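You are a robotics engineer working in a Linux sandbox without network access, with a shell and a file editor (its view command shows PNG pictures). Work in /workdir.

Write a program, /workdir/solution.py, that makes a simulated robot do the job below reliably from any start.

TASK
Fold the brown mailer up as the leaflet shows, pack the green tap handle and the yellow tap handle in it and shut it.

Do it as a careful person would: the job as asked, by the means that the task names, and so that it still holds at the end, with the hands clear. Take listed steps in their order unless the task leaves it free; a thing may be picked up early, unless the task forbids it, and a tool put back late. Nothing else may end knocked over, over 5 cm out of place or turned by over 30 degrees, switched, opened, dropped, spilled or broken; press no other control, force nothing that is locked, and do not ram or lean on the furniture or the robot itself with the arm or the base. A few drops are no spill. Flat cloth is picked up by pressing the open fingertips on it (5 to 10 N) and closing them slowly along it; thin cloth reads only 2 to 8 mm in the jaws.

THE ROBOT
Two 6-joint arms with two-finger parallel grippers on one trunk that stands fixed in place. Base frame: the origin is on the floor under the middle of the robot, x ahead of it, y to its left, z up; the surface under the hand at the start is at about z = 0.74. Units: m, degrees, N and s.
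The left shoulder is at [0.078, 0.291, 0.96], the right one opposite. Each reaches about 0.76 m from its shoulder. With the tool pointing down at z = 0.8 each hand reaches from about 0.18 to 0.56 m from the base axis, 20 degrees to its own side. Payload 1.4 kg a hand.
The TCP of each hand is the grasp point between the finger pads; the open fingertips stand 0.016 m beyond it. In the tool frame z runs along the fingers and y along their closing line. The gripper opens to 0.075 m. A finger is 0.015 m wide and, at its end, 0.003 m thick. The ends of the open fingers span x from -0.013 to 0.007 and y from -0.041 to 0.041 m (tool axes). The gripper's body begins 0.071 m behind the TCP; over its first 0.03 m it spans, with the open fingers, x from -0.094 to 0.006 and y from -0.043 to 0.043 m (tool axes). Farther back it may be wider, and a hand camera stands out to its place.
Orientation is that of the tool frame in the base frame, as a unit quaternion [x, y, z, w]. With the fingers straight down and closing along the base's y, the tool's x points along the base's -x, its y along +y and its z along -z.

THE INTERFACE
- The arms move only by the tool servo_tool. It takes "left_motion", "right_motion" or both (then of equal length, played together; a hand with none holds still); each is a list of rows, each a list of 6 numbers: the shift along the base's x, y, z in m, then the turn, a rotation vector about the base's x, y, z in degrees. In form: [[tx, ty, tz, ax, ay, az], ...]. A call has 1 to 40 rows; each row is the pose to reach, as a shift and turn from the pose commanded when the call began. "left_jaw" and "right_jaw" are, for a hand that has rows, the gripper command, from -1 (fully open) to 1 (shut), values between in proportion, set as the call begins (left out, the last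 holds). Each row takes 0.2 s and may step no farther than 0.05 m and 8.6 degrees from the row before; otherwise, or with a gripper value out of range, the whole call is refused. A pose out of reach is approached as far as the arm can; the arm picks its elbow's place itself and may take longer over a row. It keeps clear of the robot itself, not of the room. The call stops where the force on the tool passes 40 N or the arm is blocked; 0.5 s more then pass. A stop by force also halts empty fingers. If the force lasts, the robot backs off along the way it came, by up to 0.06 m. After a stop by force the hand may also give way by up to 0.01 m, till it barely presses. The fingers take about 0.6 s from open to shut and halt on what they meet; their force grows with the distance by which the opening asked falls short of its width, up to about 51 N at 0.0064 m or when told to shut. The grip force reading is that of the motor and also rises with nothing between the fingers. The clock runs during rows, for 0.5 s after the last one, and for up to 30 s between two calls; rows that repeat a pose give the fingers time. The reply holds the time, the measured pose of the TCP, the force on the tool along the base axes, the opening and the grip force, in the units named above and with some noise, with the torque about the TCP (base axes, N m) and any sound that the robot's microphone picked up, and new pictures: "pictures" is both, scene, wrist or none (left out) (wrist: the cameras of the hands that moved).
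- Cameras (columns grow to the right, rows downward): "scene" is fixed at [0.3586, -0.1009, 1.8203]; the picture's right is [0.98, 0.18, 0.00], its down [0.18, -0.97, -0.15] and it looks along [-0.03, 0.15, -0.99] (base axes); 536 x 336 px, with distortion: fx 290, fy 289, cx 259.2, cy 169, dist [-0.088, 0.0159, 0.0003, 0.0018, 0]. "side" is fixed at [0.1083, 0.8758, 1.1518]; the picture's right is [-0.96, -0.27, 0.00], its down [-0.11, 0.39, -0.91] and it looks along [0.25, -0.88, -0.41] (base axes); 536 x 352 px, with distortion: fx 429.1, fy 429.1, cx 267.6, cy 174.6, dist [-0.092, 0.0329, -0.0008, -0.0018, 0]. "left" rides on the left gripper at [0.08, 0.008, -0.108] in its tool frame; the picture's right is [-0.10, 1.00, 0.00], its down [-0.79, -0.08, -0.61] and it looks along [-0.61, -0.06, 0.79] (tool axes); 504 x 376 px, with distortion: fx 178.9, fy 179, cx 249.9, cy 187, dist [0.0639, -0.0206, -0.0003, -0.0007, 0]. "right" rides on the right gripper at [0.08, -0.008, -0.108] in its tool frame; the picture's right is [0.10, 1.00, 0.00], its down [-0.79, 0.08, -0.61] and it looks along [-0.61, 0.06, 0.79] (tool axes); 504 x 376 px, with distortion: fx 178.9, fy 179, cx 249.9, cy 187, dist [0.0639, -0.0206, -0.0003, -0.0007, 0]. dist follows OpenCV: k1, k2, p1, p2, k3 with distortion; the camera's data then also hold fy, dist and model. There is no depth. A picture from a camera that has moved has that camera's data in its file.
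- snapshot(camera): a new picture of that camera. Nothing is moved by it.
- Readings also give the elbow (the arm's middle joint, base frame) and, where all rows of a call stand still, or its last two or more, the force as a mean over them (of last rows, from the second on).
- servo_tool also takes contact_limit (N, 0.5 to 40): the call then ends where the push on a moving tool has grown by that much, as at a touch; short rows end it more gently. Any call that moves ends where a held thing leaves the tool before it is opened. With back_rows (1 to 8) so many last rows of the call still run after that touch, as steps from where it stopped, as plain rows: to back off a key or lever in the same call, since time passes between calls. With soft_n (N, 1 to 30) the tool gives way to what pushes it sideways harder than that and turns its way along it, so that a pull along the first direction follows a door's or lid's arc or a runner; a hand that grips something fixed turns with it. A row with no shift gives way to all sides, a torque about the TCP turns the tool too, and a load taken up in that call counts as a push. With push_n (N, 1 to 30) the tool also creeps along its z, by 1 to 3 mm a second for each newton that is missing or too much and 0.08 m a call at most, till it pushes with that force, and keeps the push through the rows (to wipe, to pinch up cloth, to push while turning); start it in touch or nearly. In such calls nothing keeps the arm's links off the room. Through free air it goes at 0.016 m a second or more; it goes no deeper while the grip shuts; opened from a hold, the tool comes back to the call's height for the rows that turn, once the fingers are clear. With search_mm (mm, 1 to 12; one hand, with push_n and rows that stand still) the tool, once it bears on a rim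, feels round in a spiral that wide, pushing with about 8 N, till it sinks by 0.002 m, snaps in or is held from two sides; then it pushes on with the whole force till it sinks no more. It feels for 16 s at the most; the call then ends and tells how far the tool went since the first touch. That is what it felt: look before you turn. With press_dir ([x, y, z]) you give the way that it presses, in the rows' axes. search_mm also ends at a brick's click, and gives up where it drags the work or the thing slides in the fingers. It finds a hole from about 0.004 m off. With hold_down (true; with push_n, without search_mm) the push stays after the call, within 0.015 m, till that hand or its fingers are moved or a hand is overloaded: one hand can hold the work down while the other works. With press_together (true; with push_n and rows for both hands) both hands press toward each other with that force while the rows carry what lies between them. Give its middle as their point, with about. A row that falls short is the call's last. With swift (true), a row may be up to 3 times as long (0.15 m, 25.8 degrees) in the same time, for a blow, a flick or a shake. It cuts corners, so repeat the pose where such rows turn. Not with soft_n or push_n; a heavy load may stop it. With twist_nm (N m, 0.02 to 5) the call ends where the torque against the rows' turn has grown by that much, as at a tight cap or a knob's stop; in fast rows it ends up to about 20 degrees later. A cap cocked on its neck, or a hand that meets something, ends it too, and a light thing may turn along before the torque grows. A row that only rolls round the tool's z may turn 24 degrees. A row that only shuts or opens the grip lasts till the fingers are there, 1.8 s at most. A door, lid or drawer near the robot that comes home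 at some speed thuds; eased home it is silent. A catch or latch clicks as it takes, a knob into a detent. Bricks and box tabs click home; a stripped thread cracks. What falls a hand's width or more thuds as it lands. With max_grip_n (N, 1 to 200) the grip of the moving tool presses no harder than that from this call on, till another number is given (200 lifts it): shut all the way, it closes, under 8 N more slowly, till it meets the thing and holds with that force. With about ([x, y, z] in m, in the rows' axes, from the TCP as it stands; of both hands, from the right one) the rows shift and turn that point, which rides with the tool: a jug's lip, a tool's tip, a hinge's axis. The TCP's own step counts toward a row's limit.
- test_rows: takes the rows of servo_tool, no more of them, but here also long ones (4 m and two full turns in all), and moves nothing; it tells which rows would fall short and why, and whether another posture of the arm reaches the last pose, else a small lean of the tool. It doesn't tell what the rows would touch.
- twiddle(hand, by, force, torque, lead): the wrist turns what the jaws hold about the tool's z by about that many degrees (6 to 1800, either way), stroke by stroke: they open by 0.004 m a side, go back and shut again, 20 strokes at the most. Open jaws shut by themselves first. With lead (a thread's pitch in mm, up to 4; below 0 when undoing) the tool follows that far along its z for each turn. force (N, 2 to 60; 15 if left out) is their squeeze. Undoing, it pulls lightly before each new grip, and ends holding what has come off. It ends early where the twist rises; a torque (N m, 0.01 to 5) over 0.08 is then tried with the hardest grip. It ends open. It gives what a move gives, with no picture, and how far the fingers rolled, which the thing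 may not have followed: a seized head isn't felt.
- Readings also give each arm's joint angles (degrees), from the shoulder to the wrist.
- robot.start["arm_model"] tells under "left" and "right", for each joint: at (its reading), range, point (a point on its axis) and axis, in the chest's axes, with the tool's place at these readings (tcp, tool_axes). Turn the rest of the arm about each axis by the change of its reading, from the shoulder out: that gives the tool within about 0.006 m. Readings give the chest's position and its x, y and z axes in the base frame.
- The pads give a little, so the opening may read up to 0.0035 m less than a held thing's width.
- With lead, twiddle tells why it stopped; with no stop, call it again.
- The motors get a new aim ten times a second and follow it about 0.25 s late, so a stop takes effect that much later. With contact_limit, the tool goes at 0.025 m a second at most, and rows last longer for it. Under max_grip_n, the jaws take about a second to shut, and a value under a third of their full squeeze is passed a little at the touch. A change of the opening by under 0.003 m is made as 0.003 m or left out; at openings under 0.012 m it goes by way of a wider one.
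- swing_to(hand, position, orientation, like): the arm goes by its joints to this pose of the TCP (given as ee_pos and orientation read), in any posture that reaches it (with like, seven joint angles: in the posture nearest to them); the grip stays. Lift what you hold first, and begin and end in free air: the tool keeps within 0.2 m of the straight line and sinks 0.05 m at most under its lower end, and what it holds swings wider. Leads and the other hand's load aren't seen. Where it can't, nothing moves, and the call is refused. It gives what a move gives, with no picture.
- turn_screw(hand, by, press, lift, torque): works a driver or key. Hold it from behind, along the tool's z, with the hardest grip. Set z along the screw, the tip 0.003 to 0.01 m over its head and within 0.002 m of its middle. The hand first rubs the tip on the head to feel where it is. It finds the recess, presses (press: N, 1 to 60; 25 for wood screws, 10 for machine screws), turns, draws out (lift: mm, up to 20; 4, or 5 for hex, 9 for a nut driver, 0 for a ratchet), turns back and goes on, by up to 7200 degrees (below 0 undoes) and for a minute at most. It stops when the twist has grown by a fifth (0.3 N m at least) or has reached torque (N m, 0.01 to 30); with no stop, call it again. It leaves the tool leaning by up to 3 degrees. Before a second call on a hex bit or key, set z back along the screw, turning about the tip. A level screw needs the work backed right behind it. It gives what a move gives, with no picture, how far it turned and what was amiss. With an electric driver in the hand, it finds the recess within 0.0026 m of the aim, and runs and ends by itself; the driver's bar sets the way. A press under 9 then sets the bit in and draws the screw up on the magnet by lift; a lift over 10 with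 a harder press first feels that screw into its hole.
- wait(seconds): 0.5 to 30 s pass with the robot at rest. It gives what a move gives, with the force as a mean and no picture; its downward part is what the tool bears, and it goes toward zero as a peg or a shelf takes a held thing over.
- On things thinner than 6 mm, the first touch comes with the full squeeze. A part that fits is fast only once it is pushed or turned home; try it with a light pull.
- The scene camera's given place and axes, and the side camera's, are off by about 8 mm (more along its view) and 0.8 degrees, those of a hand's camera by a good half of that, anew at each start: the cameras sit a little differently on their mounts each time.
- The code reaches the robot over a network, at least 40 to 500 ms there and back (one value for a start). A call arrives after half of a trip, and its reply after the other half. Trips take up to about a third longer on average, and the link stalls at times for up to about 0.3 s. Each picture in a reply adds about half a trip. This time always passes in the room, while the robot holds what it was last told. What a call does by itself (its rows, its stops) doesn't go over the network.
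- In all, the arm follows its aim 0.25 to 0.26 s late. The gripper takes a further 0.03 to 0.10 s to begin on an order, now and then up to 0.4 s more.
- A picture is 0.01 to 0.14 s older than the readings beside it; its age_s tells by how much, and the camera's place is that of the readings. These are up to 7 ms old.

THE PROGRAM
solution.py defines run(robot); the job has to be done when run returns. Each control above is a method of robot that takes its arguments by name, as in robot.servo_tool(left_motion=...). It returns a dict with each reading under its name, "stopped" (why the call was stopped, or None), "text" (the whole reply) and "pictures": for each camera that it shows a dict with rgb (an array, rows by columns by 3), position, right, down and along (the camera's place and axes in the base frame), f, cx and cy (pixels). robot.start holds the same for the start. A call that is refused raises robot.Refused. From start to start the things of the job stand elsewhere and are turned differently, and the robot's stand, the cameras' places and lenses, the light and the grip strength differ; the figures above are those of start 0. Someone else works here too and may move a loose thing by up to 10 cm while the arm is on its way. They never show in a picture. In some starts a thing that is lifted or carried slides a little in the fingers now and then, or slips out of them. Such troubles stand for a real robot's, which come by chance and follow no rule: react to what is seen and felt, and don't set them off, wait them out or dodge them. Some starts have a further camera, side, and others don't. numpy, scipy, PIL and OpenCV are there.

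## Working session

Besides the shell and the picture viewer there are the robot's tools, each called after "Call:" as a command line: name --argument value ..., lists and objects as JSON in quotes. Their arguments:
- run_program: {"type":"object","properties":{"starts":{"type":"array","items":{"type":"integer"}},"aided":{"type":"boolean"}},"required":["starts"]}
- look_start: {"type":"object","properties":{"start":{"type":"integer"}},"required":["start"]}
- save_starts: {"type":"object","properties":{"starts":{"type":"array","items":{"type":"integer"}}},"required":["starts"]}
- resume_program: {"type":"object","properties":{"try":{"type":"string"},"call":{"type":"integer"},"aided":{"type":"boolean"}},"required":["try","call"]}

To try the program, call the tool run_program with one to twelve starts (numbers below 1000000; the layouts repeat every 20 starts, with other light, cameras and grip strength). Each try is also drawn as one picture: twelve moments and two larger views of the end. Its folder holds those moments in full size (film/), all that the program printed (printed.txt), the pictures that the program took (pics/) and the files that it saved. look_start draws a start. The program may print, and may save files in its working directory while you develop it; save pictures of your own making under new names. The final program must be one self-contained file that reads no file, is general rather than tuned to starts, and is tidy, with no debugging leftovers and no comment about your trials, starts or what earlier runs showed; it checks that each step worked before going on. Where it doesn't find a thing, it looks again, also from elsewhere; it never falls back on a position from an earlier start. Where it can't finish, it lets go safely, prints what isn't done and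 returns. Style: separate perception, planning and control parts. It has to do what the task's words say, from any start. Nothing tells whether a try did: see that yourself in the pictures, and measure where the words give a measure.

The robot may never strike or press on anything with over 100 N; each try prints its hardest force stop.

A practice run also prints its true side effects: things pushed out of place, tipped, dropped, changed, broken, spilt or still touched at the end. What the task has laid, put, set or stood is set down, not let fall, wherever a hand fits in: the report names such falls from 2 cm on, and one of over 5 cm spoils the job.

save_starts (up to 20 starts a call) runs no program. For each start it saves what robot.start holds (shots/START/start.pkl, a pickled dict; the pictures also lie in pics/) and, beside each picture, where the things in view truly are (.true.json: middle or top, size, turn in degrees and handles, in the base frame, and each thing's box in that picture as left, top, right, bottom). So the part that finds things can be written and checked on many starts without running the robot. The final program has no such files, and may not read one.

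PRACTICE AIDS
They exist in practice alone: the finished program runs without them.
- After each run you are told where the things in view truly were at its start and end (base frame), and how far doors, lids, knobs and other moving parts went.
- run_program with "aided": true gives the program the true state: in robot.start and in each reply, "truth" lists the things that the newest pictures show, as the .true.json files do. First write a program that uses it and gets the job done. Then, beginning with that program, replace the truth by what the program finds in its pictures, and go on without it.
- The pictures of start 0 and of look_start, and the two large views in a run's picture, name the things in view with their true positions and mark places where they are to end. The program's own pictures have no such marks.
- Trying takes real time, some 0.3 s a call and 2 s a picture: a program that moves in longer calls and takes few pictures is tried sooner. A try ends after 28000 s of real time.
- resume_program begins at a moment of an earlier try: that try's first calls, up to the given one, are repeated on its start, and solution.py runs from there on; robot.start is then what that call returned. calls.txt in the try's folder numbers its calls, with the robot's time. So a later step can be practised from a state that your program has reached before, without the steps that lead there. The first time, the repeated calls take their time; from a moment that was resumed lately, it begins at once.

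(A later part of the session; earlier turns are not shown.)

```bash
cd /workdir; for s in 101 103 104 105 106 107 108; do echo "#### $s"; awk '/^== 7/,/^== 9/' runs/080_start$s/log.txt | grep -v "^  c" | grep -v "^  at" | cut -c1-170 | head -40; done
```

```text
#### 101
== 7 roll the left wall in call 542 t 951
36 raise_side c556 [427.8, -14.0, 0.8] d[0, 0, 0] e[-2.2, -0.2, 0.6] fit216  | 
Try 1 to roll the left wall in: the crease of the left top stands at -2 degrees.
  state B=66 F=69 lid=-36 Lbe=86 Lfe=87 Rbe=87 Rfe=83 Rw=16
38 take_stock c567 [429.2, -13.7, 1.1] d[1, 0, 0] e[-0.8, 0.1, 0.9] fit357  | 
39 raise_side c586 [428.0, -14.1, 1.0] d[-1, 0, 0] e[-2.0, -0.4, 0.8] fit219  | 
  pinch a side wall 2.2
40 raise_side c604 [426.9, -12.6, 1.6] d[-1, 2, 1] e[-2.2, 0.1, 0.3] fit217 Lt=20 Li=6 | Lt~24/20 Li~-0/6
41 roll_first_side c609 [428.2, -12.8, 1.9] d[1, 0, 0] e[-0.8, -0.1, 0.6] fit369 Lo=35 | Lt~24/20 Li~-1/6
42 press_ears c622 [427.6, -12.7, 1.6] d[-1, 0, 0] e[-1.4, -0.0, 0.3] fit279 B=87 F=87 Rbe=92 Rfe=88 | Lt~24/20 Li~0/5 Rbe~87/92
== 8 roll the right wall in call 649 t 1160
43 roll_second_side c653 [426.0, -16.1, 2.5] d[-2, -3, 1] e[-0.9, 0.6, 0.2] fit273 Lbe=89 Lfe=89 Lo=90 Lt=84 Li=97 Rbe=87 | 
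44 raise_side c667 [424.7, -14.7, 1.5] d[-1, 1, -1] e[-1.3, 0.9, 0.2] fit268  | 
  pinch a side wall 2.4
45 raise_side c685 [425.4, -14.4, 1.8] d[1, 0, 0] e[-0.5, 1.2, 0.6] fit283 Rt=26 | 
== 9 pack the handles call 718 t 1287
#### 103
== 7 roll the left wall in call 529 t 888
38 raise_side c543 [436.5, -1.5, 3.3] d[0, 0, 0] e[-3.2, -0.6, -0.5] fit210  | Lw~4/0 Rt~5/0
  pinch a side wall 2.3
39 raise_side c558 [435.4, -0.2, 3.7] d[-1, 1, 0] e[-3.3, -0.2, -0.1] fit208 Lt=19 Li=5 | Lt~23/19 Li~-2/5 Lw~5/0 Rt~6/0
40 roll_first_side c563 [437.3, -0.7, 4.0] d[2, 0, 0] e[-1.4, -0.7, 0.2] fit346 Lo=36 | Lt~23/19 Li~-2/5 Rt~4/0
41 press_ears c575 [436.2, 0.5, 3.8] d[-1, 1, 0] e[-1.5, 0.4, -0.0] fit274 B=82 F=90 | Lt~23/19 Li~-2/5 Rt~4/0
Try 1 to roll the left wall in: the crease of the back stands at 82 degrees.
  state B=82 F=90 lid=-34 Lt=19 Li=5 Rbe=88 Rfe=85 Rw=18
43 take_stock c586 [439.8, -0.2, 4.9] d[4, -1, 1] e[-0.9, -0.3, 0.1] fit341  | Li~-1/5
44 roll_first_side c589 [439.8, -0.2, 4.9] d[0, 0, 0] e[-0.9, -0.3, 0.1] fit342  | Li~-1/5
45 press_ears c602 [438.9, 1.1, 4.5] d[-1, 1, 0] e[-1.9, 1.1, -0.3] fit259 B=86 Rbe=89 Rfe=88 | Lt~22/19 Li~0/5 Rbe~85/89 Rfe~84/88
== 8 roll the right wall in call 629 t 1064
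46 roll_second_side c633 [440.0, 0.8, 4.8] d[1, 0, 0] e[-0.7, 0.8, -0.0] fit276 Lbe=89 Lo=90 Lt=85 Li=95 Rbe=87 Rfe=86 | 
47 raise_side c646 [438.7, 2.8, 4.1] d[-1, 2, -1] e[-1.0, 0.7, 0.3] fit274  | 
  pinch a side wall 2.3
48 raise_side c664 [438.1, 2.6, 3.7] d[-1, 0, 0] e[-0.7, 0.6, -0.1] fit281 Rt=26 | 
== 9 pack the handles call 695 t 1184
#### 104
== 7 roll the left wall in call 578 t 944
40 raise_side c592 [435.0, -11.5, 3.2] d[0, 0, 0] e[-1.5, -0.3, -0.4] fit223  | Rfe~88/84 Ri~-5/0
  pinch a side wall 2.4
41 raise_side c607 [433.8, -10.9, 3.9] d[-1, 1, 1] e[-1.7, -0.8, 0.2] fit232 Lt=19 | Rfe~88/84 Ri~-5/0
42 roll_first_side c612 [434.9, -10.4, 4.1] d[1, 1, 0] e[-0.6, -0.3, 0.5] fit370 Lo=33 | Ri~-5/-0
43 press_ears c625 [432.4, -11.0, 4.0] d[-3, -1, 0] e[-1.1, 0.2, 0.4] fit305 B=75 F=93 Rbe=88 Rfe=88 | Ri~-5/-0
Try 1 to roll the left wall in: the crease of the back stands at 75 degrees.
  state B=75 F=93 lid=-36 Lt=19 Li=1 Rbe=88 Rfe=88 Rw=18
45 take_stock c639 [436.7, -11.2, 6.2] d[4, 0, 2] e[-0.8, -0.1, -0.5] fit358 Rfe=87 | Ro~4/0 Ri~-8/-0
46 roll_first_side c642 [437.0, -11.2, 6.2] d[0, 0, 0] e[-0.5, -0.1, -0.5] fit354  | Ri~-7/-0
47 press_ears c655 [437.1, -10.5, 5.9] d[0, 1, 0] e[-0.4, 0.6, -0.7] fit281 B=85 F=90 Rbe=91 Rfe=91 | Rbe~86/91 Rfe~87/91 Ri~-7/-0 Rw~13/18
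== 8 roll the right wall in call 688 t 1125
48 roll_second_side c692 [436.2, -11.6, 6.1] d[-1, -1, 0] e[-0.3, 0.5, -0.5] fit247 B=87 Lbe=90 Lfe=90 Lo=90 Lt=84 Li=97 Rbe=86 Rfe=87 | 
49 raise_side c706 [435.6, -9.0, 5.7] d[-1, 3, 0] e[0.1, 1.2, 0.1] fit247  | 
  pinch a side wall 2.4
50 raise_side c724 [434.3, -9.8, 5.3] d[-1, -1, 0] e[-0.2, 0.3, -0.4] fit254 Rt=27 | 
== 9 pack the handles call 755 t 1241
#### 105
== 7 roll the left wall in call 662 t 1157
47 raise_side c676 [441.0, 2.2, 5.1] d[0, 0, 0] e[-2.3, -0.5, -0.4] fit197  | 
  pinch a side wall 2.4
48 raise_side c694 [439.6, 2.7, 5.8] d[-1, 0, 1] e[-2.6, -1.0, -0.8] fit198 Lt=18 Li=8 | Lt~23/18 Li~-0/8
49 roll_first_side c699 [441.2, 3.2, 6.1] d[2, 1, 0] e[-1.0, -0.5, -0.5] fit338 Lo=33 | Lt~23/18 Li~-0/8
50 press_ears c712 [440.6, 2.1, 6.0] d[-1, -1, 0] e[-0.6, -1.6, -0.6] fit230 B=84 F=88 Rbe=92 Rfe=92 | Lt~24/18 Li~-0/8 Rbe~86/92 Rfe~87/92
51 press_ears c716 [440.5, 2.5, 5.8] d[0, 0, 0] e[-0.7, -1.1, -0.8] fit252 F=91 | Lt~24/18 Li~0/8 Rbe~87/92 Rfe~87/92 Rw~16/20
== 8 roll the right wall in call 743 t 1300
52 roll_second_side c747 [438.8, 0.0, 6.7] d[-2, -3, 1] e[-0.4, 0.4, -0.8] fit258 B=88 Lbe=89 Lo=90 Lt=81 Li=100 Rbe=88 Rfe=87 | 
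53 raise_side c761 [437.2, 2.2, 6.1] d[-2, 2, -1] e[-1.0, -0.4, -0.5] fit256  | 
  pinch a side wall 2.4
54 raise_side c776 [435.9, 1.7, 5.4] d[-1, -1, -1] e[-0.3, 0.1, -0.2] fit260 Rt=24 | 
== 9 pack the handles call 809 t 1419
#### 106
== 7 roll the left wall in call 575 t 992
38 raise_side c589 [426.1, -9.6, 3.5] d[0, 1, 0] e[-1.8, 1.2, 0.4] fit226  | 
Try 1 to roll the left wall in: the crease of the left top stands at -3 degrees.
  state B=65 F=69 lid=-36 Lbe=89 Lfe=86 Lw=-1 Rbe=86 Rfe=86 Rw=16
40 take_stock c600 [427.0, -10.0, 3.8] d[1, 0, 0] e[-2.0, 0.8, 0.6] fit361  | Ri~-4/-0
41 raise_side c620 [426.3, -9.5, 3.6] d[-1, 0, 0] e[-2.6, 0.3, 0.5] fit228  | Ri~-4/-0
Try 2 to roll the left wall in: the crease of the left top stands at -7 degrees.
  state B=65 F=69 lid=-36 Lbe=89 Lfe=86 Lw=-1 Rbe=86 Rfe=86 Rw=16
43 take_stock c631 [427.1, -9.7, 3.8] d[1, 0, 0] e[-1.8, 0.1, 0.7] fit360  | Lt~-6/-0
44 raise_side c651 [426.2, -9.3, 3.8] d[-1, 0, 0] e[-2.7, 0.5, -0.3] fit223  | 
  pinch a side wall 2.4
45 raise_side c668 [424.6, -8.2, 4.5] d[-2, 1, 1] e[-2.3, -0.4, 0.4] fit224 Lt=27 Li=3 | 
46 roll_first_side c673 [425.5, -8.3, 4.8] d[1, 0, 0] e[-1.4, -0.5, 0.6] fit371 Lo=33 | 
47 press_ears c686 [425.6, -8.1, 4.7] d[0, 0, 0] e[-1.2, -0.3, 0.6] fit284 B=88 F=88 Rbe=89 Rfe=87 | 
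== 8 roll the right wall in call 712 t 1266
48 roll_second_side c716 [424.3, -10.0, 5.1] d[-1, -2, 0] e[-1.6, 0.9, -0.1] fit258 Lfe=90 Lo=90 Lt=81 Li=99 Rbe=86 | 
49 raise_side c730 [423.6, -8.6, 4.6] d[-1, 1, 0] e[-2.3, 1.2, 0.4] fit268 Ri=2 | 
  pinch a side wall 2.3
50 raise_side c748 [422.8, -9.1, 4.4] d[-1, 0, 0] e[-2.1, 0.8, 0.2] fit270 Rt=25 | 
== 9 pack the handles call 781 t 1392
#### 107
== 7 roll the left wall in call 511 t 995
36 raise_side c525 [429.9, -10.1, 4.3] d[0, 0, 0] e[-2.2, 0.7, 0.1] fit212  | 
  pinch a side wall 2.5
37 raise_side c542 [429.3, -9.3, 4.6] d[-1, 1, 0] e[-1.8, 1.5, 0.4] fit221 Lt=21 | Rfe~91/87
38 roll_first_side c547 [430.7, -8.5, 4.9] d[1, 1, 0] e[-0.4, 1.3, 0.7] fit351 Lo=34 | Li~-2/1
39 press_ears c560 [429.3, -8.7, 4.9] d[-1, 0, 0] e[-1.8, 2.1, 0.7] fit269 B=77 F=91 Rbe=91 Rfe=92 | Rbe~88/91
Try 1 to roll the left wall in: the crease of the back stands at 76 degrees.
  state B=77 F=91 lid=-37 Lt=21 Li=1 Lw=-1 Rbe=91 Rfe=92 Rw=20
41 take_stock c571 [431.7, -9.4, 5.8] d[2, -1, 1] e[-0.3, 1.4, 0.6] fit351 Rbe=88 Rfe=90 | 
42 roll_first_side c574 [431.5, -9.2, 5.8] d[0, 0, 0] e[-0.5, 1.5, 0.6] fit350  | Li~-2/1
43 press_ears c587 [431.6, -9.3, 5.9] d[0, 0, 0] e[-0.5, 1.5, 0.7] fit240 B=83 Rbe=92 Rfe=94 | Rbe~88/92 Rfe~91/94
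Try 2 to roll the left wall in: the crease of the back stands at 83 degrees.
  state B=83 F=90 lid=-37 Lt=21 Li=1 Lw=-1 Rbe=92 Rfe=94 Rw=20
45 take_stock c601 [432.1, -9.4, 6.0] d[0, 0, 0] e[-1.0, 1.4, 0.8] fit346 Rbe=88 Rfe=90 | 
46 roll_first_side c604 [432.1, -9.4, 6.0] d[0, 0, 0] e[-1.0, 1.4, 0.8] fit346  | 
47 press_ears c617 [431.7, -9.3, 6.1] d[0, 0, 0] e[-0.3, 1.5, 0.9] fit260 B=86 F=88 Rbe=94 Rfe=95 | Rbe~87/94 Rfe~89/95
== 8 roll the right wall in call 644 t 1256
48 roll_second_side c648 [426.5, -16.5, 8.0] d[-5, -7, 2] e[-1.4, 2.2, 0.8] fit244 B=89 Lo=90 Lt=84 Li=97 Rbe=88 Rfe=90 | 
49 raise_side c662 [424.7, -13.7, 6.9] d[-2, 3, -1] e[-1.3, 3.1, 0.7] fit248  | 
  pinch a side wall 2.2
50 raise_side c679 [424.1, -14.4, 6.5] d[-1, -1, 0] e[-0.8, 2.3, 0.3] fit245 Rt=28 | Lw~-5/-1
== 9 pack the handles call 712 t 1396
#### 108
== 7 roll the left wall in call 665 t 1155
48 raise_side c679 [438.8, -9.8, 4.4] d[0, 1, 0] e[-1.2, -1.0, -1.0] fit215  | 
Try 1 to roll the left wall in: the crease of the left top stands at -1 degrees.
  state B=68 F=69 lid=-35 Lbe=86 Lfe=89 Rbe=86 Rfe=87 Rt=1 Rw=23
50 take_stock c690 [440.5, -10.2, 4.7] d[2, 0, 0] e[-0.5, -1.3, -0.7] fit354  | 
51 raise_side c710 [438.8, -10.3, 4.6] d[-2, 0, 0] e[-1.2, -1.4, -0.7] fit217  | 
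  pinch a side wall 2.4
52 raise_side c728 [438.4, -10.0, 4.8] d[0, 0, 0] e[-1.6, -1.2, -0.5] fit224 Lt=21 | 
53 roll_first_side c733 [439.7, -9.8, 5.1] d[1, 0, 0] e[-0.3, -1.0, -0.2] fit371 Lo=32 | 
54 press_ears c746 [439.4, -10.0, 5.0] d[0, 0, 0] e[-0.5, -1.2, -0.3] fit293 B=88 F=86 Rbe=91 Rfe=89 | Rbe~85/91
55 press_ears c750 [439.0, -10.0, 4.6] d[0, 0, 0] e[-1.0, -1.2, -0.7] fit290 F=88 | Rbe~86/91 Rw~18/23
Try 2 to roll the left wall in: the tab of the left wall does not click home.
  state B=93 F=93 Lbe=89 Lfe=90 Lo=85 Lt=78 Li=2 Rbe=130 Rfe=117 Rw=23
57 take_stock c809 [439.9, -36.4, 6.9] d[1, -26, 2] e[-0.2, -1.5, -0.5] fit393 Lo=51 Lt=52 Rbe=87 Rfe=87 | Lfe~29/89 Lt~45/52 Li~10/2 Ro~4/0 Ri~-4/-0
58 roll_first_side c814 [439.5, -36.1, 6.9] d[0, 0, 0] e[-0.6, -1.3, -0.5] fit392  | Lfe~30/89 Lt~44/52 Li~11/2 Ro~4/0 Ri~-4/-0
59 press_ears c827 [438.4, -36.9, 6.7] d[-1, -1, 0] e[-0.7, -2.1, -0.6] fit276 B=85 F=91 Rbe=90 Rfe=90 | Lt~43/52 Li~12/2 Ro~4/0 Ri~-4/-0 Rw~19/23
== 8 roll the right wall in call 852 t 1488
60 roll_second_side c856 [438.3, -39.1, 7.4] d[0, -2, 1] e[-0.9, -1.3, 0.0] fit296 B=88 Lbe=90 Lo=90 Lt=81 Li=100 Rbe=87 Rfe=87 | 
61 raise_side c869 [437.4, -36.7, 7.2] d[-1, 2, 0] e[-0.8, 0.1, -0.2] fit292  | Ri~5/1
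  pinch a side wall 2.4
62 raise_side c886 [437.0, -37.6, 6.8] d[0, -1, 0] e[-0.1, 0.2, -0.6] fit297 Rt=26 | 
== 9 pack the handles call 919 t 1608
```

```bash
cd /workdir; for s in 105 107 103; do echo "#### $s"; awk '/^== 12/,/^END/' runs/080_start$s/log.txt | grep -v "^  at" | cut -c1-150 | head -62; done
```

```text
#### 105
== 12 shut the lid call 1053 t 1764
74 shut_lid c1057 [362.7, 0.1, 0.5] d[1, 0, 1] e[-2.6, 0.2, -0.1] fit264  | Lw~102/96
  c1060 l 71,19,43 m1,0,0 p0,0,0 o0 box3,0,0 
  c1062 l 57,20,41 m-2,-1,3 p0,0,0 o0 box-1,0,1 
75 shut_lid c1065 [359.8, -0.0, 1.4] d[-3, 0, 1] e[-1.4, 0.1, -0.2] fit209  | tuck~54/50
  c1072 r 72,-17,200 m0,1,-1 p0,0,0 o60 box1,0,0 lid=-7 tuck=52
  c1074 r 59,-17,196 m0,1,1 p0,0,-1 o60 box1,0,0 lid=-0 tuck=54
  c1076 r 45,-18,193 m-1,-1,0 p0,0,-1 o60 box1,0,0 lid=5
  c1078 r 34,-18,188 m-2,0,-1 p0,0,-1 o60 box1,0,0 lid=10
  c1080 r 20,-18,180 m0,0,0 p-1,0,-1 o60 box1,0,0 lid=16 tuck=58
  c1082 r 9,-17,172 m0,0,0 p-1,0,-1 o60 box1,0,0 lid=22
  c1084 r 0,-18,163 m-1,0,0 p0,0,-1 o60 box1,0,0 lid=27 tuck=61
  c1086 r -9,-18,155 m-1,0,-2 p0,0,-1 o60 box1,0,0 lid=32
  c1088 r -18,-18,142 m1,0,0 p0,0,-2 o60 box1,0,0 lid=39
  c1090 r -23,-18,131 m-1,0,0 p0,0,-2 o60 box1,0,0 lid=44 tuck=67
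  c1092 r -28,-18,121 m1,0,1 p0,0,-2 o60 box1,0,0 lid=50
76 shut_lid c1095 [358.6, -0.7, 1.1] d[-1, -1, 0] e[-2.7, -0.6, -0.4] fit120  | 
  c1097 r -30,-18,112 m-3,-1,-2 p1,0,-1 o60 box3,1,0 lid=53
  c1099 r -30,-18,112 m-3,-1,-2 p1,0,-1 o60 box3,1,0 
  c1101 r -31,-17,111 m-1,0,-1 p1,0,-2 o60 box3,1,0 
  c1103 r -32,-15,102 m6,3,3 p2,0,-2 o51 box0,1,1 tuck=80
  c1105 r -32,-15,102 m6,3,3 p2,0,-2 o51 box0,1,1 
  c1107 r -26,-14,105 m0,3,1 p3,0,-2 o51 box4,2,2 lid=53 tuck=83
  c1109 r -27,-14,102 m6,4,2 p4,0,-2 o46 box1,2,3 tuck=93
  c1111 r -27,-14,102 m6,4,2 p4,0,-2 o46 box1,2,3 
  c1113 r -20,-15,102 m-1,2,2 p5,1,-3 o46 box6,3,2 tuck=96
  c1115 r -17,-15,103 m-1,2,0 p4,0,-3 o39 box6,3,2 tuck=105
  c1117 r -18,-15,103 m-1,2,0 p4,0,-3 o39 box6,3,2 
  c1119 r -18,-16,103 m-1,2,0 p4,1,-3 o39 box6,3,2 
77 shut_lid c1122 [361.6, 1.0, 3.0] d[3, 2, 2] e[-2.6, -0.9, -0.5] fit144  | 
  c1124 r -24,-15,97 m4,3,1 p2,0,-4 o39 box3,1,1 lid=57 tuck=103
  c1126 r -25,-15,97 m3,3,-2 p3,1,-5 o38 box3,1,1 
  c1128 r -26,-16,96 m2,2,-6 p4,2,-6 o38 box3,1,1 
  c1130 r -26,-16,95 m1,2,-8 p4,2,-6 o39 box3,1,1 
  c1132 r -28,-16,94 m2,1,-11 p4,2,-6 o39 box3,1,1 
  c1134 r -27,-17,94 m1,1,-11 p4,2,-6 o39 box3,1,1 
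78 shut_lid c1137 [362.1, 1.0, 2.9] d[0, 0, 0] e[-2.1, -0.9, -0.7] fit149  | 
  c1139 l 65,17,42 m-7,2,1 p0,0,0 o0 box6,4,0 
  c1141 r -24,-21,92 m-7,-4,-11 p0,0,-4 o44 box6,4,0 tuck=103
  c1143 r -36,-20,78 m0,-2,2 p0,0,-4 o50 box6,4,0 lid=72 tuck=72
  c1145 r -40,-20,76 m-2,-3,2 p0,0,-4 o55 box6,3,0 lid=75 tuck=62
  c1147 r -43,-19,68 m-4,-2,3 p0,0,-5 o60 box5,3,0 lid=82
  c1149 r -44,-19,63 m-4,-2,-4 p0,0,-9 o60 box5,3,0 lid=86 tuck=50
79 shut_lid c1156 [363.4, 3.7, 3.3] d[1, 3, 0] e[-1.8, -0.2, -0.3] fit237 lid=50 tuck=54 | 
Try 1 to shut the lid: the crease of the lid stands at 51 degrees.
  state B=91 F=91 lid=50 tuck=54 Lbe=90 Lfe=90 Lo=90 Lt=82 Li=97 Lw=96 Rt=81 Rw=97
81 take_stock c1172 [364.3, 3.7, 3.2] d[1, 0, 0] e[-0.9, -0.2, -0.4] fit270  | 
82 shut_lid c1175 [364.2, 3.6, 3.2] d[0, 0, 0] e[-1.0, -0.3, -0.4] fit270  | Rw~93/97
  c1178 l 70,18,43 m2,1,1 p0,0,0 o0 box1,0,0 
  c1182 l 58,19,43 m-3,0,1 p0,0,0 o0 box1,0,0 
83 shut_lid c1185 [363.0, 2.9, 3.4] d[-1, -1, 0] e[-2.2, -1.0, -0.2] fit189  | Rw~93/97
  c1190 r -34,-18,122 m2,0,3 p0,0,-1 o60 box1,1,0 tuck=60
  c1192 r -29,-18,123 m1,0,0 p1,0,0 o60 box1,1,0 tuck=62
84 shut_lid c1195 [363.1, 2.7, 3.0] d[0, 0, 0] e[-1.1, -1.2, -0.6] fit118  | Rw~92/97
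  c1197 r -33,-17,109 m0,1,1 p1,0,-1 o60 box1,1,1 lid=56
  c1199 r -33,-16,109 m0,1,1 p1,0,-1 o60 box1,1,1 
  c1201 r -33,-17,109 m0,1,1 p1,0,-1 o60 box1,1,1 
  c1203 r -32,-16,100 m6,2,5 p2,0,-2 o51 box1,1,1 lid=58 tuck=77
  c1205 r -32,-16,100 m6,2,5 p2,0,-2 o51 box1,1,1 
  c1207 r -29,-15,102 m3,3,4 p3,0,-1 o51 box1,1,2 tuck=82
  c1209 r -27,-15,101 m6,3,3 p4,0,-2 o43 box0,0,2 tuck=92
  c1211 r -27,-15,101 m6,3,3 p4,0,-2 o43 box0,0,2 
#### 107
== 12 shut the lid call 1028 t 1904
74 shut_lid c1032 [362.5, 1.7, 0.2] d[0, 2, 0] e[-0.8, 0.5, 1.0] fit261  | Lw~104/99
  c1035 l 73,18,44 m-1,1,0 p0,0,0 o0 box1,-1,-1 
  c1038 l 58,20,43 m-3,-1,0 p0,0,0 o0 box1,-2,0 
75 shut_lid c1041 [361.6, 1.5, 0.4] d[-1, 0, 0] e[-1.6, 1.3, 0.2] fit203  | 
  c1048 r 56,-17,200 m0,1,2 p0,0,0 o60 box1,-1,0 lid=2 tuck=44
  c1050 r 43,-17,195 m0,0,2 p0,0,0 o60 box1,-1,0 lid=7 tuck=47
  c1052 r 32,-18,193 m-1,0,-1 p-1,0,0 o60 box1,-1,0 lid=11
  c1054 r 20,-18,186 m-1,0,-1 p-1,0,0 o60 box1,-1,0 lid=16 tuck=51
  c1056 r 8,-18,178 m0,0,-1 p-1,0,0 o60 box1,-1,0 lid=21 tuck=53
  c1058 r -2,-18,169 m0,-1,0 p-1,0,0 o60 box1,-1,0 lid=26 tuck=56
  c1060 r -12,-18,160 m0,-1,0 p-1,0,0 o60 box1,-1,0 lid=31 tuck=57
  c1062 r -19,-17,150 m0,0,-1 p-1,-1,0 o60 box2,-1,0 lid=35 tuck=60
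  c1064 r -26,-18,137 m0,0,0 p0,0,-1 o60 box2,-1,0 lid=41 tuck=63
  c1066 r -31,-18,130 m1,0,1 p-1,-1,-1 o60 box2,-1,0 lid=44
76 shut_lid c1069 [360.7, 0.6, 0.0] d[-1, -1, 0] e[-2.5, 0.5, -0.2] fit112  | 
  c1071 r -32,-18,111 m-1,0,-1 p1,0,-1 o60 box2,0,0 lid=51 tuck=70
  c1073 r -32,-18,111 m-1,0,-1 p1,0,-1 o60 box2,1,0 
  c1075 r -33,-17,109 m1,1,1 p1,0,-2 o60  
  c1077 r -31,-16,103 m5,1,3 p2,0,-2 o51  lid=53 tuck=82
  c1079 r -31,-16,103 m5,1,3 p2,0,-2 o51  
  c1081 r -26,-17,106 m0,0,0 p3,0,-2 o51 box3,1,0 lid=52 tuck=86
  c1083 r -24,-17,103 m3,0,1 p4,0,-2 o42 box2,1,0 tuck=94
  c1085 r -24,-17,103 m3,0,1 p4,0,-2 o46 box2,1,0 
  c1087 r -22,-17,103 m1,0,1 p4,0,-3 o46 box2,1,0 tuck=96
  c1089 r -21,-17,101 m3,0,1 p4,0,-3 o39 box2,1,0 tuck=104
  c1091 r -21,-17,102 m3,0,1 p4,0,-3 o39 box2,1,0 
  c1093 r -18,-17,103 m0,0,0 p5,0,-3 o39 box2,1,0 tuck=108
77 shut_lid c1096 [361.0, 0.9, -0.1] d[0, 0, 0] e[-1.2, -0.3, -0.3] fit136  | 
  c1098 r -24,-17,95 m3,1,2 p2,0,-4 o39 box1,0,0 lid=57 tuck=105
  c1100 r -24,-17,96 m2,1,-1 p3,0,-3 o39 box1,0,0 
  c1102 r -25,-17,94 m1,0,-5 p4,1,-5 o39 box1,0,0 
  c1104 r -27,-17,82 m2,0,5 p5,1,-6 o39 box1,0,0 lid=68
  c1106 r -28,-18,78 m2,0,5 p4,1,-4 o40 box1,0,0 lid=70
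  c1108 r -28,-18,78 m2,0,5 p3,-1,-2 o40 box1,0,0 
78 shut_lid c1111 [360.8, 1.4, -0.0] d[0, 0, 0] e[-1.4, 0.2, -0.2] fit146  | tuck~94/105
Try 1 to shut the lid: the crease of the tuck stands at 94 degrees.
  state B=91 F=91 lid=70 tuck=105 Lbe=90 Lfe=90 Lo=90 Lt=84 Li=96 Lw=99 Rt=82 Rw=98
80 take_stock c1127 [363.1, 1.7, 0.2] d[2, 0, 0] e[-2.1, 1.6, 0.0] fit310  | Lw~90/99 Rw~105/98
81 shut_lid c1130 [363.1, 1.7, 0.3] d[0, 0, 0] e[-2.1, 1.5, 0.1] fit311  | Lw~89/99 Rw~105/98
  c1133 l 74,18,45 m-2,2,-2 p0,0,0 o0 box2,-2,0 F=89 tuck=104
  c1138 l 56,21,40 m-1,-1,3 p0,0,0 o0 box-1,-1,1 
82 shut_lid c1141 [360.1, 1.0, 0.9] d[-3, -1, 1] e[-2.1, 0.8, -0.3] fit231  | tuck~99/104 Lw~89/99 Rw~105/98
  c1148 r -21,-17,68 m1,1,0 p0,0,0 o60 box2,-1,0 lid=83 tuck=96
  c1150 r -17,-18,79 m0,-1,0 p1,0,-1 o60 box2,-1,0 
  c1152 r -9,-17,91 m-2,1,0 p1,0,0 o60 box2,-1,0 
  c1154 r -1,-18,102 m-3,0,0 p1,0,0 o60 box2,-1,0 
83 shut_lid c1157 [361.1, 0.8, 1.5] d[1, 0, 1] e[-1.1, 0.6, 0.3] fit140  | tuck~83/96 Lw~89/99 Rw~105/98
Try 2 to shut the lid: the crease of the lid stands at 82 degrees.
  state B=90 F=89 lid=82 tuck=96 Lbe=90 Lfe=89 Lo=90 Lt=84 Li=96 Lw=99 Rt=82 Rw=98
85 take_stock c1173 [360.3, 1.1, 1.4] d[-1, 0, 0] e[-1.8, 1.0, 0.2] fit351  | Lw~66/99 Rw~67/98
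86 shut_lid c1176 [360.7, 1.2, 1.4] d[0, 0, 0] e[-1.4, 1.0, 0.2] fit358  | Lw~66/99 Rw~68/98
  c1179 l 74,18,48 m-2,2,-4 p0,0,0 o0 box1,-1,0 
  c1184 l 58,21,42 m-3,-2,1 p0,0,0 o0 box1,-1,0 
87 shut_lid c1187 [359.8, 0.5, 1.3] d[-1, -1, 0] e[-2.4, 0.3, 0.1] fit261  | Lw~65/99 Rw~68/98
Try 3 to shut the lid: an arm has no free way to where it has to go.
  state B=90 F=89 lid=82 tuck=97 Lbe=90 Lfe=89 Lo=90 Lt=84 Li=96 Lw=99 Rbe=90 Rw=98
TROUBLE 12 shut the lid
#### 103
== 12 shut the lid call 1010 t 1604
72 shut_lid c1014 [362.6, 0.2, 0.3] d[1, 0, 0] e[-1.1, -0.4, 0.5] fit292  | Lw~99/96
  c1017 l 74,19,47 m-2,1,-3 p0,0,0 o0 box1,0,0 
  c1022 l 59,21,43 m-4,-2,0 p0,0,0 o0 box0,0,1 
73 shut_lid c1025 [361.9, 0.1, 0.6] d[-1, 0, 0] e[-0.9, -0.6, -0.2] fit231  | 
  c1032 r 55,-16,200 m1,1,2 p0,0,0 o60 box1,1,0 lid=3 tuck=44
  c1034 r 42,-17,197 m-1,0,1 p0,0,0 o60 box1,1,0 lid=8 tuck=46
  c1036 r 26,-17,192 m1,0,-1 p-1,0,0 o60 box1,1,0 lid=13 tuck=49
  c1038 r 14,-17,184 m0,0,0 p0,0,0 o60 box1,1,0 lid=17 tuck=54
  c1040 r 3,-17,174 m-1,0,1 p0,0,-1 o60 box1,1,0 lid=22 tuck=57
  c1042 r -8,-17,165 m-1,0,-1 p0,0,-1 o60 box1,1,0 lid=27 tuck=59
  c1044 r -17,-17,153 m-1,0,0 p0,0,-1 o60 box1,1,0 lid=33 tuck=61
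  c1046 r -25,-18,141 m0,0,0 p0,0,-1 o60 box1,1,0 lid=38 tuck=64
  c1048 r -30,-18,130 m-1,0,2 p0,0,-1 o60 box1,1,0 lid=43
74 shut_lid c1051 [361.5, -1.2, 0.6] d[0, -1, 0] e[-1.2, -1.8, -0.2] fit122  | 
  c1053 r -31,-19,111 m-2,-1,-1 p1,0,-1 o60 box0,2,0 lid=48 tuck=74
  c1055 r -31,-19,111 m-2,-1,-1 p1,0,-1 o60 box0,2,0 
  c1057 r -31,-19,111 m-1,-1,-1 p1,0,-1 o60 box0,2,0 
  c1059 r -29,-18,106 m3,0,0 p2,0,-2 o52 box0,2,0 lid=52 tuck=81
  c1061 r -29,-18,106 m3,0,0 p2,0,-2 o52 box0,2,0 
  c1063 r -27,-17,104 m1,0,1 p3,0,-3 o52 box0,2,0 tuck=86
  c1065 r -24,-17,104 m3,0,0 p4,0,-2 o43 box0,2,0 tuck=94
  c1067 r -24,-17,104 m3,0,0 p4,0,-2 o43 box0,2,0 
  c1069 r -23,-17,103 m2,0,1 p5,0,-3 o43 box0,2,0 tuck=96
  c1071 r -22,-17,103 m3,1,0 p4,0,-3 o40 box0,2,0 tuck=101
  c1073 r -22,-17,103 m4,1,0 p4,0,-3 o40 box0,2,0 
  c1075 r -20,-17,102 m2,1,0 p5,1,-4 o40 box0,2,0 tuck=104
75 shut_lid c1078 [361.1, -1.2, 0.6] d[0, 0, 0] e[-0.7, -1.8, -0.2] fit150  | 
  c1080 r -23,-17,97 m3,0,3 p2,0,-4 o40 box1,2,0 lid=56
  STOP stopped in row 4 (right hand): the held thing left the tool; the commanded pose is now the measured 
  c1083 r -24,-17,97 m3,0,-2 p2,0,-3 o39 box1,2,0 
  c1085 r -24,-17,96 m2,0,-4 p4,0,-4 o39 box1,2,0 
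  c1087 r -24,-17,95 m1,0,-5 p5,1,-6 o40 box1,2,0 
  STOP stopped in row 4 (right hand): the held thing left the tool; the commanded pose is now the measured 
  c1090 r -27,-17,81 m1,1,4 p4,1,-6 o40 box1,2,0 lid=68
  c1092 r -28,-17,79 m2,0,4 p4,1,-5 o40 box1,2,0 
  c1094 r -28,-17,79 m2,0,4 p3,0,-4 o40 box1,2,0 
76 shut_lid c1097 [361.1, -0.6, 0.5] d[0, 1, 0] e[-0.6, -1.2, -0.3] fit156  | tuck~111/105
  c1099 l 59,19,44 m-3,1,-1 p0,0,0 o0 box1,1,0 
  c1101 r -29,-17,78 m-2,1,3 p0,0,-4 o44 box1,1,0 
  c1103 r -31,-17,78 m-5,0,2 p0,0,-4 o49 box1,0,0 
  c1105 r -34,-18,78 m-7,0,0 p0,0,-4 o55 box1,0,0 
  c1107 r -40,-17,67 m-6,0,4 p0,0,-5 o60  lid=82 tuck=97
  c1109 r -42,-16,58 m-6,1,2 p0,0,-9 o60 box0,0,1 lid=92 tuck=88
77 shut_lid c1116 [358.9, -0.8, 1.1] d[-2, 0, 1] e[-1.8, -0.5, -0.7] fit305  | lid~88/92
END t 1714.2
```

```bash
cd /workdir; awk '/^== 12/,/^END/' runs/080_start105/log.txt | grep -v "^  at" | cut -c1-130 | sed -n '63,140p' | awk 'NR%1==0' | grep -v "^  c.* o[0-9]* box[-0-9,]* $"; for s in 104 106; do awk '/^== 12/,/^END/' runs/080_start$s/log.txt | cut -c1-130 | tail -24| grep -v "^  c.* o[0-9]* box[-0-9,]* $"; done
```

```text
  c1213 r -22,-15,102 m1,3,2 p5,1,-3 o43 box0,0,2 tuck=100
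  c1215 r -21,-15,101 m3,3,1 p4,0,-3 o39 box1,0,2 tuck=103
85 shut_lid c1222 [363.6, 1.8, 4.1] d[1, -1, 1] e[-0.6, -1.1, -0.5] fit134  | Rw~92/97
  c1224 r -24,-16,97 m5,2,3 p2,0,-4 o39 box1,1,1 lid=59
86 shut_lid c1239 [364.5, 2.3, 3.9] d[1, 1, 0] e[-0.8, -1.6, -0.7] fit143  | Rw~91/97
  c1243 r -24,-22,92 m-6,-5,-11 p0,0,-4 o45 box6,3,0 tuck=99
  c1245 r -38,-18,76 m2,0,4 p0,0,-4 o49 box6,2,0 B=91 lid=75 tuck=66
  c1247 r -42,-17,73 m1,0,4 p0,0,-4 o55 box6,2,0 lid=78 tuck=62
  c1249 r -45,-17,66 m-1,0,4 p0,0,-5 o60 box6,2,0 lid=84
  c1251 r -45,-16,63 m-2,1,-4 p0,0,-9 o60 box5,2,0 lid=86 tuck=50
87 shut_lid c1258 [365.4, 4.1, 4.2] d[1, 2, 0] e[-1.8, -0.8, -0.3] fit234 lid=52 tuck=53 | Rw~91/97
Try 2 to shut the lid: the crease of the lid stands at 53 degrees.
  state B=91 F=91 lid=52 tuck=53 Lbe=90 Lfe=90 Lo=90 Lt=82 Li=97 Lw=96 Rt=82 Rw=97
89 take_stock c1274 [366.0, 4.3, 4.2] d[1, 0, 0] e[-1.2, -0.6, -0.4] fit268  | Rw~90/97
90 shut_lid c1277 [366.2, 4.3, 4.2] d[0, 0, 0] e[-1.1, -0.7, -0.4] fit267  | Rw~90/97
91 shut_lid c1288 [364.6, 3.7, 4.4] d[-2, -1, 0] e[-1.6, -1.2, -0.2] fit188  | Rw~89/97
  c1295 r -36,-15,120 m3,3,4 p0,0,-1 o60 box2,0,0 tuck=57
92 shut_lid c1300 [364.6, 3.3, 4.2] d[0, 0, 0] e[-1.6, -0.6, -0.4] fit115  | Rw~89/97
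  c1302 r -32,-16,108 m0,1,2 p1,0,-1 o60 box2,0,0 lid=58 tuck=60
  c1308 r -32,-13,101 m6,5,5 p2,0,-2 o51 box0,0,2 tuck=76
  c1312 r -28,-15,102 m1,3,3 p3,1,-2 o51 box2,0,1 tuck=78
  c1314 r -27,-14,97 m5,4,7 p4,0,-2 o46 box1,1,2 tuck=91
  c1318 r -24,-13,101 m3,4,4 p4,0,-1 o46 box1,1,2 lid=57 tuck=93
  c1320 r -24,-13,98 m6,4,5 p4,0,-3 o40 box1,1,2 tuck=98
  STOP stopped in row 3 (right hand): the held thing left the tool; the commanded pose is now the measured 
93 shut_lid c1328 [364.4, 2.4, 5.5] d[0, -1, 1] e[-0.8, -1.5, -1.1] fit121  | Rw~89/97
  c1330 r -26,-15,93 m7,3,7 p2,0,-4 o40 box1,1,1 lid=63 tuck=96
  c1332 r -29,-14,89 m7,4,6 p3,0,-2 o40 box1,1,1 lid=66 tuck=94
  STOP stopped in row 4 (right hand): the held thing left the tool; the commanded pose is now the measured 
  c1335 r -30,-14,87 m7,4,6 p4,0,-2 o40 box1,1,1 lid=68
  c1339 r -32,-14,80 m6,4,4 p6,1,-3 o40 box3,1,1 lid=72 tuck=90
94 shut_lid c1346 [364.6, 3.1, 5.6] d[0, 1, 0] e[-3.6, -0.8, -1.0] fit141  | Rw~88/97
Try 3 to shut the lid: the crease of the tuck stands at 94 degrees.
  state B=91 F=91 lid=73 tuck=90 Lbe=90 Lfe=90 Lo=90 Lt=82 Li=97 Lw=96 Rt=82 Rw=97
TROUBLE 12 shut the lid
  c1168 r -27,-18,105 m0,0,0 p3,0,-2 o52 box2,1,0 tuck=87
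  c1170 r -23,-18,104 m2,0,0 p4,0,-2 o44 box1,1,0 tuck=98
  c1174 r -21,-17,104 m0,0,0 p4,0,-3 o44 box1,1,0 tuck=101
  c1176 r -18,-17,104 m0,0,-2 p4,0,-3 o38 box1,1,0 tuck=108
85 shut_lid c1183 [359.1, -2.4, 0.2] d[0, 0, 0] e[-0.4, -0.8, -0.5] fit148  | 
  c1185 r -24,-17,95 m3,0,3 p2,0,-4 o40 box0,1,0 lid=57
  STOP stopped in row 4 (right hand): the held thing left the tool; the commanded pose is now the measured 
  c1190 r -25,-17,91 m1,0,-2 p3,0,-3 o40 box0,1,0 lid=59
  c1192 r -26,-18,85 m1,0,2 p4,1,-4 o40 box0,1,0 lid=63
  c1194 r -27,-18,81 m1,0,2 p4,0,-4 o40 box0,1,0 lid=67
86 shut_lid c1199 [358.8, -2.3, 0.2] d[0, 0, 0] e[-0.8, -0.7, -0.5] fit159  | 
  c1203 r -27,-18,80 m-4,0,1 p0,0,-4 o44 box2,1,0 tuck=105
  c1209 r -37,-18,72 m-9,-1,-1 p0,0,-5 o60 box2,1,0 lid=76 tuck=101
  c1211 r -42,-16,57 m-6,2,2 p0,0,-9 o60 box0,0,1 lid=91 tuck=88
87 shut_lid c1218 [357.3, -3.2, 1.0] d[-1, -1, 1] e[-1.3, -0.6, -0.7] fit297  | lid~87/91
END t 1796.3
  c1158 r -22,-16,105 m1,1,-1 p4,0,-2 o43 box3,0,0 tuck=98
  STOP stopped in row 3 (right hand): the held thing left the tool; the commanded pose is now the measured 
  c1165 r -20,-16,105 m2,2,-3 p4,0,-3 o40 box2,0,1 tuck=104
  c1169 r -19,-16,99 m1,1,3 p5,1,-5 o40 box2,0,1 lid=56 tuck=108
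77 shut_lid c1172 [364.0, 1.9, 0.3] d[0, 0, 0] e[-1.7, -0.0, -0.9] fit132  | Rw~93/96
  c1174 r -19,-16,96 m-1,1,4 p2,0,-4 o39 box0,0,1 tuck=117
  c1176 r -21,-16,94 m-1,1,1 p1,-1,-2 o39 box0,0,1 lid=57
  c1180 r -24,-17,90 m0,1,0 p0,0,-1 o39 box0,0,1 lid=60
  c1182 r -25,-16,85 m0,1,0 p0,0,-1 o39 box0,0,1 lid=64
78 shut_lid c1189 [360.1, 1.3, 0.6] d[-4, -1, 0] e[-3.6, -0.6, -0.5] fit148  | Rw~92/96
  c1193 r -25,-18,83 m-6,0,-1 p0,0,-4 o44 box4,1,1 tuck=107
  c1195 r -27,-18,84 m-8,-1,-4 p0,0,-4 o50 box4,1,1 tuck=106
  c1197 r -33,-18,79 m-8,-1,-2 p0,0,-4 o55 box4,1,1 lid=71 tuck=103
  c1199 r -37,-18,71 m-9,0,0 p0,0,-5 o60 box4,1,1 lid=80 tuck=98
  c1201 r -39,-17,59 m-9,0,0 p0,0,-9 o60 box4,1,1 lid=92 tuck=88
79 shut_lid c1208 [360.1, 1.4, 1.4] d[0, 0, 1] e[-2.6, -0.5, 0.2] fit289  | Rw~92/96
END t 1943.8
```

```bash
cd /workdir; cat dev/t6.py; cat dev/base.py; cat src/45_routes.py src/40_planning.py
```

```text
import os;os.environ['OMP_NUM_THREADS']=os.environ['OPENBLAS_NUM_THREADS']='1'
from t5 import *
from multiprocessing import Pool
cv2.setNumThreads(1)
def f(a):
    try: return one(*a)
    except Exception as e: print(a,repr(e))
if __name__=='__main__':
    runs=[p.split('/')[-1] for pat in sys.argv[1].split(',') for p in sorted(glob.glob(f'/workdir/runs/{pat}'))]
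    R=[r for r in Pool(2).map(f,[(run,n) for run in runs for n in logs(run)],chunksize=4) if r]
    pickle.dump(R,open('R.pkl','wb'));bad=0
    for run in runs:
        Q=[r for r in R if r['run']==run];E=np.array([r['e'] for r in Q]);m=np.median(E,axis=0);print(run,len(Q),'median',m,'mad',np.median(abs(E-m),axis=0)*1.48)
        for r in Q:
            hid=('inner','top','ear') if r['prior']['left outer']>80 else ()
            if np.abs((r['e']-m)*[1,1,2]).max()>3 or any(abs(r['est'][k]-a)>7 and k.split()[-1] not in hid and not(r['F'].get('lid',0)>80 and k!='lid') for k,a in r['F'].items()): show(r,6);bad+=1
    print('bad',bad,'of',len(R))
import pickle,glob,re,sys
for f_ in sorted(glob.glob('/workdir/src/[1-5]*.py'))+['/workdir/dev/lib.py']: exec(compile(open(f_).read(),f_,'exec'))
def load(st): return pickle.load(open(f'/workdir/shots/{st}/start.pkl','rb'))
class Aided(Job): pass
class Traced(Rig): pass
def logged(run,n):
    d=pickle.load(open(glob.glob(f'/workdir/runs/{run:03d}_*')[0]+'/log%03d.pkl'%n,'rb'));d['job']=j=unplain(d['job'])
    if 'brown mailer' in d['T']: d['place']=getattr(j,'C',np.eye(4))@true_place(d['T'])
    d['folds']={**j.folds,**true_folds(d['T'])}
    return d
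def logd(run,n):
    d=pickle.load(open(f'/workdir/runs/{run}/log%03d.pkl'%n,'rb'));d['job']=j=unplain(d['job'])
    if not hasattr(j.rig,'casts'): j.rig.casts=casts_of(int(run.split('start')[1]))
    if 'brown mailer' in d['T']: d['place']=getattr(j,'C',np.eye(4))@true_place(d['T'])
    d['folds']={**j.folds,**true_folds(d['T'])}
    return d
@lru_cache
def casts_of(st): return {c:colour_cast(p['rgb']) for c,p in load(st)['pictures'].items()}
class Fake:
    def __init__(s,pics): s.pics=pics
    def snapshot(s,camera):
        p=dict(s.pics[camera]);p['rgb']=cv2.imdecode(p['rgb'],1);return {'pictures':{camera:p}}
def views_of(d):
    j=d['job'];j.rig.robot=Fake(d['pics']);return [j.rig.look(c) for c in ('scene',*HANDS)]
def tile(ims,cols):
    h=max(i.shape[0] for i in ims);w=max(i.shape[1] for i in ims);rows=(len(ims)+cols-1)//cols
    W=np.zeros((h*rows,w*cols,3),np.uint8)
    for k,i in enumerate(ims): W[h*(k//cols):h*(k//cols)+i.shape[0],w*(k%cols):w*(k%cols)+i.shape[1]]=i
    return W
DETOURS = [(0, 0, 60), (0, 0, 130), (0, 70, 20), (0, 80, 90), (0, 160, 60), (0, 150, 150), (-70, 0, 120),
           (-70, 120, 120), (60, 80, 120)]


class Router:
    """Finds a way for one arm through free air, past some things and the other arm."""

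    def __init__(self, chain, side, opening, things, other):
        self.chain, self.side = chain, side
        cloud = hand_cloud(opening)
        self.cloud = cloud[np.unique(np.round(cloud / 9), axis=0, return_index=True)[1]]
        self.trees = cKDTree(things), cKDTree(other)

    def gaps(self, q):
        """The gaps to the things, the other arm, the table and the trunk."""
        hand = carry(self.chain.forward(q), self.cloud)
        middles, radii = (part[8:] for part in link_balls(self.chain, q))
        gaps = [min(tree.query(hand, distance_upper_bound=45)[0].min(),
                    (tree.query(middles, distance_upper_bound=90)[0] - radii).min()) for tree in self.trees]
        return np.array(gaps + [min(distance(hand).min(), (distance(middles) - radii).min())
                                for distance in (lambda p: p[:, 2] - TABLE_Z, trunk_distance)])

    def marks(self, q):
        return carry(self.chain.forward(q), [TIP, (90, 0, -110), (-94, 0, -60), (-44, 0, -200)])

    def span(self, a, b):
        """About how far the hand goes between two postures."""
        return max(np.linalg.norm(self.marks(a) - self.marks(b), axis=1).max(), 2.0 * np.abs(a - b).max())

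    def stops(self, q):
        """Postures near this one that may lead round an obstacle."""
        tool = self.chain.forward(q)
        poses = [tool @ pose(None, (0, 0, -50))] + [shifted(tool, np.multiply(d, (1, self.side, 1))) for d in DETOURS]
        return [s for s in (self.chain.solve(t, q) for t in poses) if s is not None and self.chain.margin(s) > 8]

    def route(self, start, end, room):
        """Postures from start to end, the ends left out. Less room is asked for near an end that has less."""
        ends = [(self.marks(q), self.gaps(q)) for q in (start, end)]

        def clear(q):
            marks = self.marks(q)
            need = np.min([gaps - 3 + 0.25 * np.linalg.norm(marks - at, axis=1).max() for at, gaps in ends], axis=0)
            return np.all(self.gaps(q) >= np.minimum(need, room * np.array([1, 1, 1, 0.5])))

        def open_between(a, b):
            line = np.linspace(a, b, int(self.span(a, b) / 10) + 2)[1:-1]
            return all(map(clear, line[2::5])) and all(map(clear, line))

        if open_between(start, end):
            return []
        rest = self.chain.solve(placed(DOWN, (360, 330 * self.side, TABLE_Z + 200)), self.chain.rest)
        nodes = [start, end] + list(filter(clear, self.stops(start) + self.stops(end)
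                                           + self.stops((start + end) / 2) + [rest]))
        costs = np.array([[self.span(a, b) + 40 for b in nodes] for a in nodes])
        checked = set()
        while True:
            before = dijkstra(costs, indices=1, return_predecessors=True)[1]
            if before[0] < 0:
                return None
            way = [0]
            while way[-1] != 1:
                way.append(before[way[-1]])
            for i, j in zip(way, way[1:]):
                if (i, j) not in checked and not open_between(nodes[i], nodes[j]):
                    costs[i, j] = costs[j, i] = np.inf
                    break
                checked.add((i, j))
            else:
                return [nodes[i] for i in way[1:-1]]

    def allows(self, seed, tools):
        """Whether the arm can go through these poses of the tool, well within its range and clear of the things."""
        q = self.chain.posture(tools[0], seed)
        for tool in tools:
            q = None if q is None else self.chain.solve(tool, q)
            if q is None or self.chain.margin(q) < 6 or np.any(self.gaps(q) < [15, 15, 0, 8]):
                return False
        return True

    def plan(self, start, target):
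        """Tool poses that lead from a posture to the target."""
        end = self.chain.posture(target, start, LEEWAY)
        for room in () if end is None else (28.0, 18.0, 10.0):
            stops = self.route(start, end, room)
            if stops is not None:
                stops = [start] + stops + [end]
                return [self.chain.forward(q) for a, b in zip(stops, stops[1:])
                        for q in np.linspace(a, b, int(self.span(a, b) / 30) + 2)[1:]]
        raise Unreachable("an arm has no free way to where it has to go")


# ======================================================================================
# Planning
# ======================================================================================

UP = np.array([0.0, 0.0, 1.0])
DOWN = np.diag([-1.0, 1.0, -1.0])


class Step:
    """A pose of the tool, and the force with which the fingertips are to push there."""

    def __init__(self, tool, push=(0, 0, 0)):
        self.pose = tool
        self.push = np.asarray(push, float)


def as_step(step):
    return step if isinstance(step, Step) else Step(step)


def placed(matrix, position, across=0.0, along=1.5):
    """The pose of a tool with these axes that has a point level with its fingertips at a position."""
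    return pose(matrix, np.asarray(position, float) - matrix @ [along, across, TIP_Z])


def shifted(t, shift):
    return pose(None, shift) @ t


def drawn_back(t, distance):
    return t @ pose(None, (0, 0, -distance))


def row_count(a, b, speed, spin, point=TIP):
    shift = np.linalg.norm(carry(b, point) - carry(a, point))
    turn = np.linalg.norm(rotation_vector(b[:3, :3] @ a[:3, :3].T))
    return max(1, int(np.ceil(max(shift / speed, turn / spin) - 1e-6)))


def subdivide(start, path, speed, spin):
    """The path in steps of one row, with the fingertips on straight lines."""
    steps = []
    for end in map(as_step, path):
        count = max(row_count(start.pose, end.pose, speed, spin),
                    int(np.ceil(np.linalg.norm(end.push - start.push) / 3 - 1e-6)))
        a, b = carry(start.pose, TIP), carry(end.pose, TIP)
        turn = rotation_vector(end.pose[:3, :3] @ start.pose[:3, :3].T)
        for share in np.arange(1, count + 1) / count:
            steps.append(Step(placed(rotation(turn * share) @ start.pose[:3, :3], a + (b - a) * share, along=0),
                              start.push + (end.push - start.push) * share))
        start = end
    return steps


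def between(keys, spacing):
    """Rows of numbers, filled in evenly so that the first column changes by no more than the spacing."""
    keys = np.array(keys, float)
    rows = [keys[0]]
    for a, b in zip(keys, keys[1:]):
        rows += list(np.linspace(a, b, int(np.ceil(abs(b[0] - a[0]) / spacing + 1e-6)) + 1)[1:])
    return rows
```

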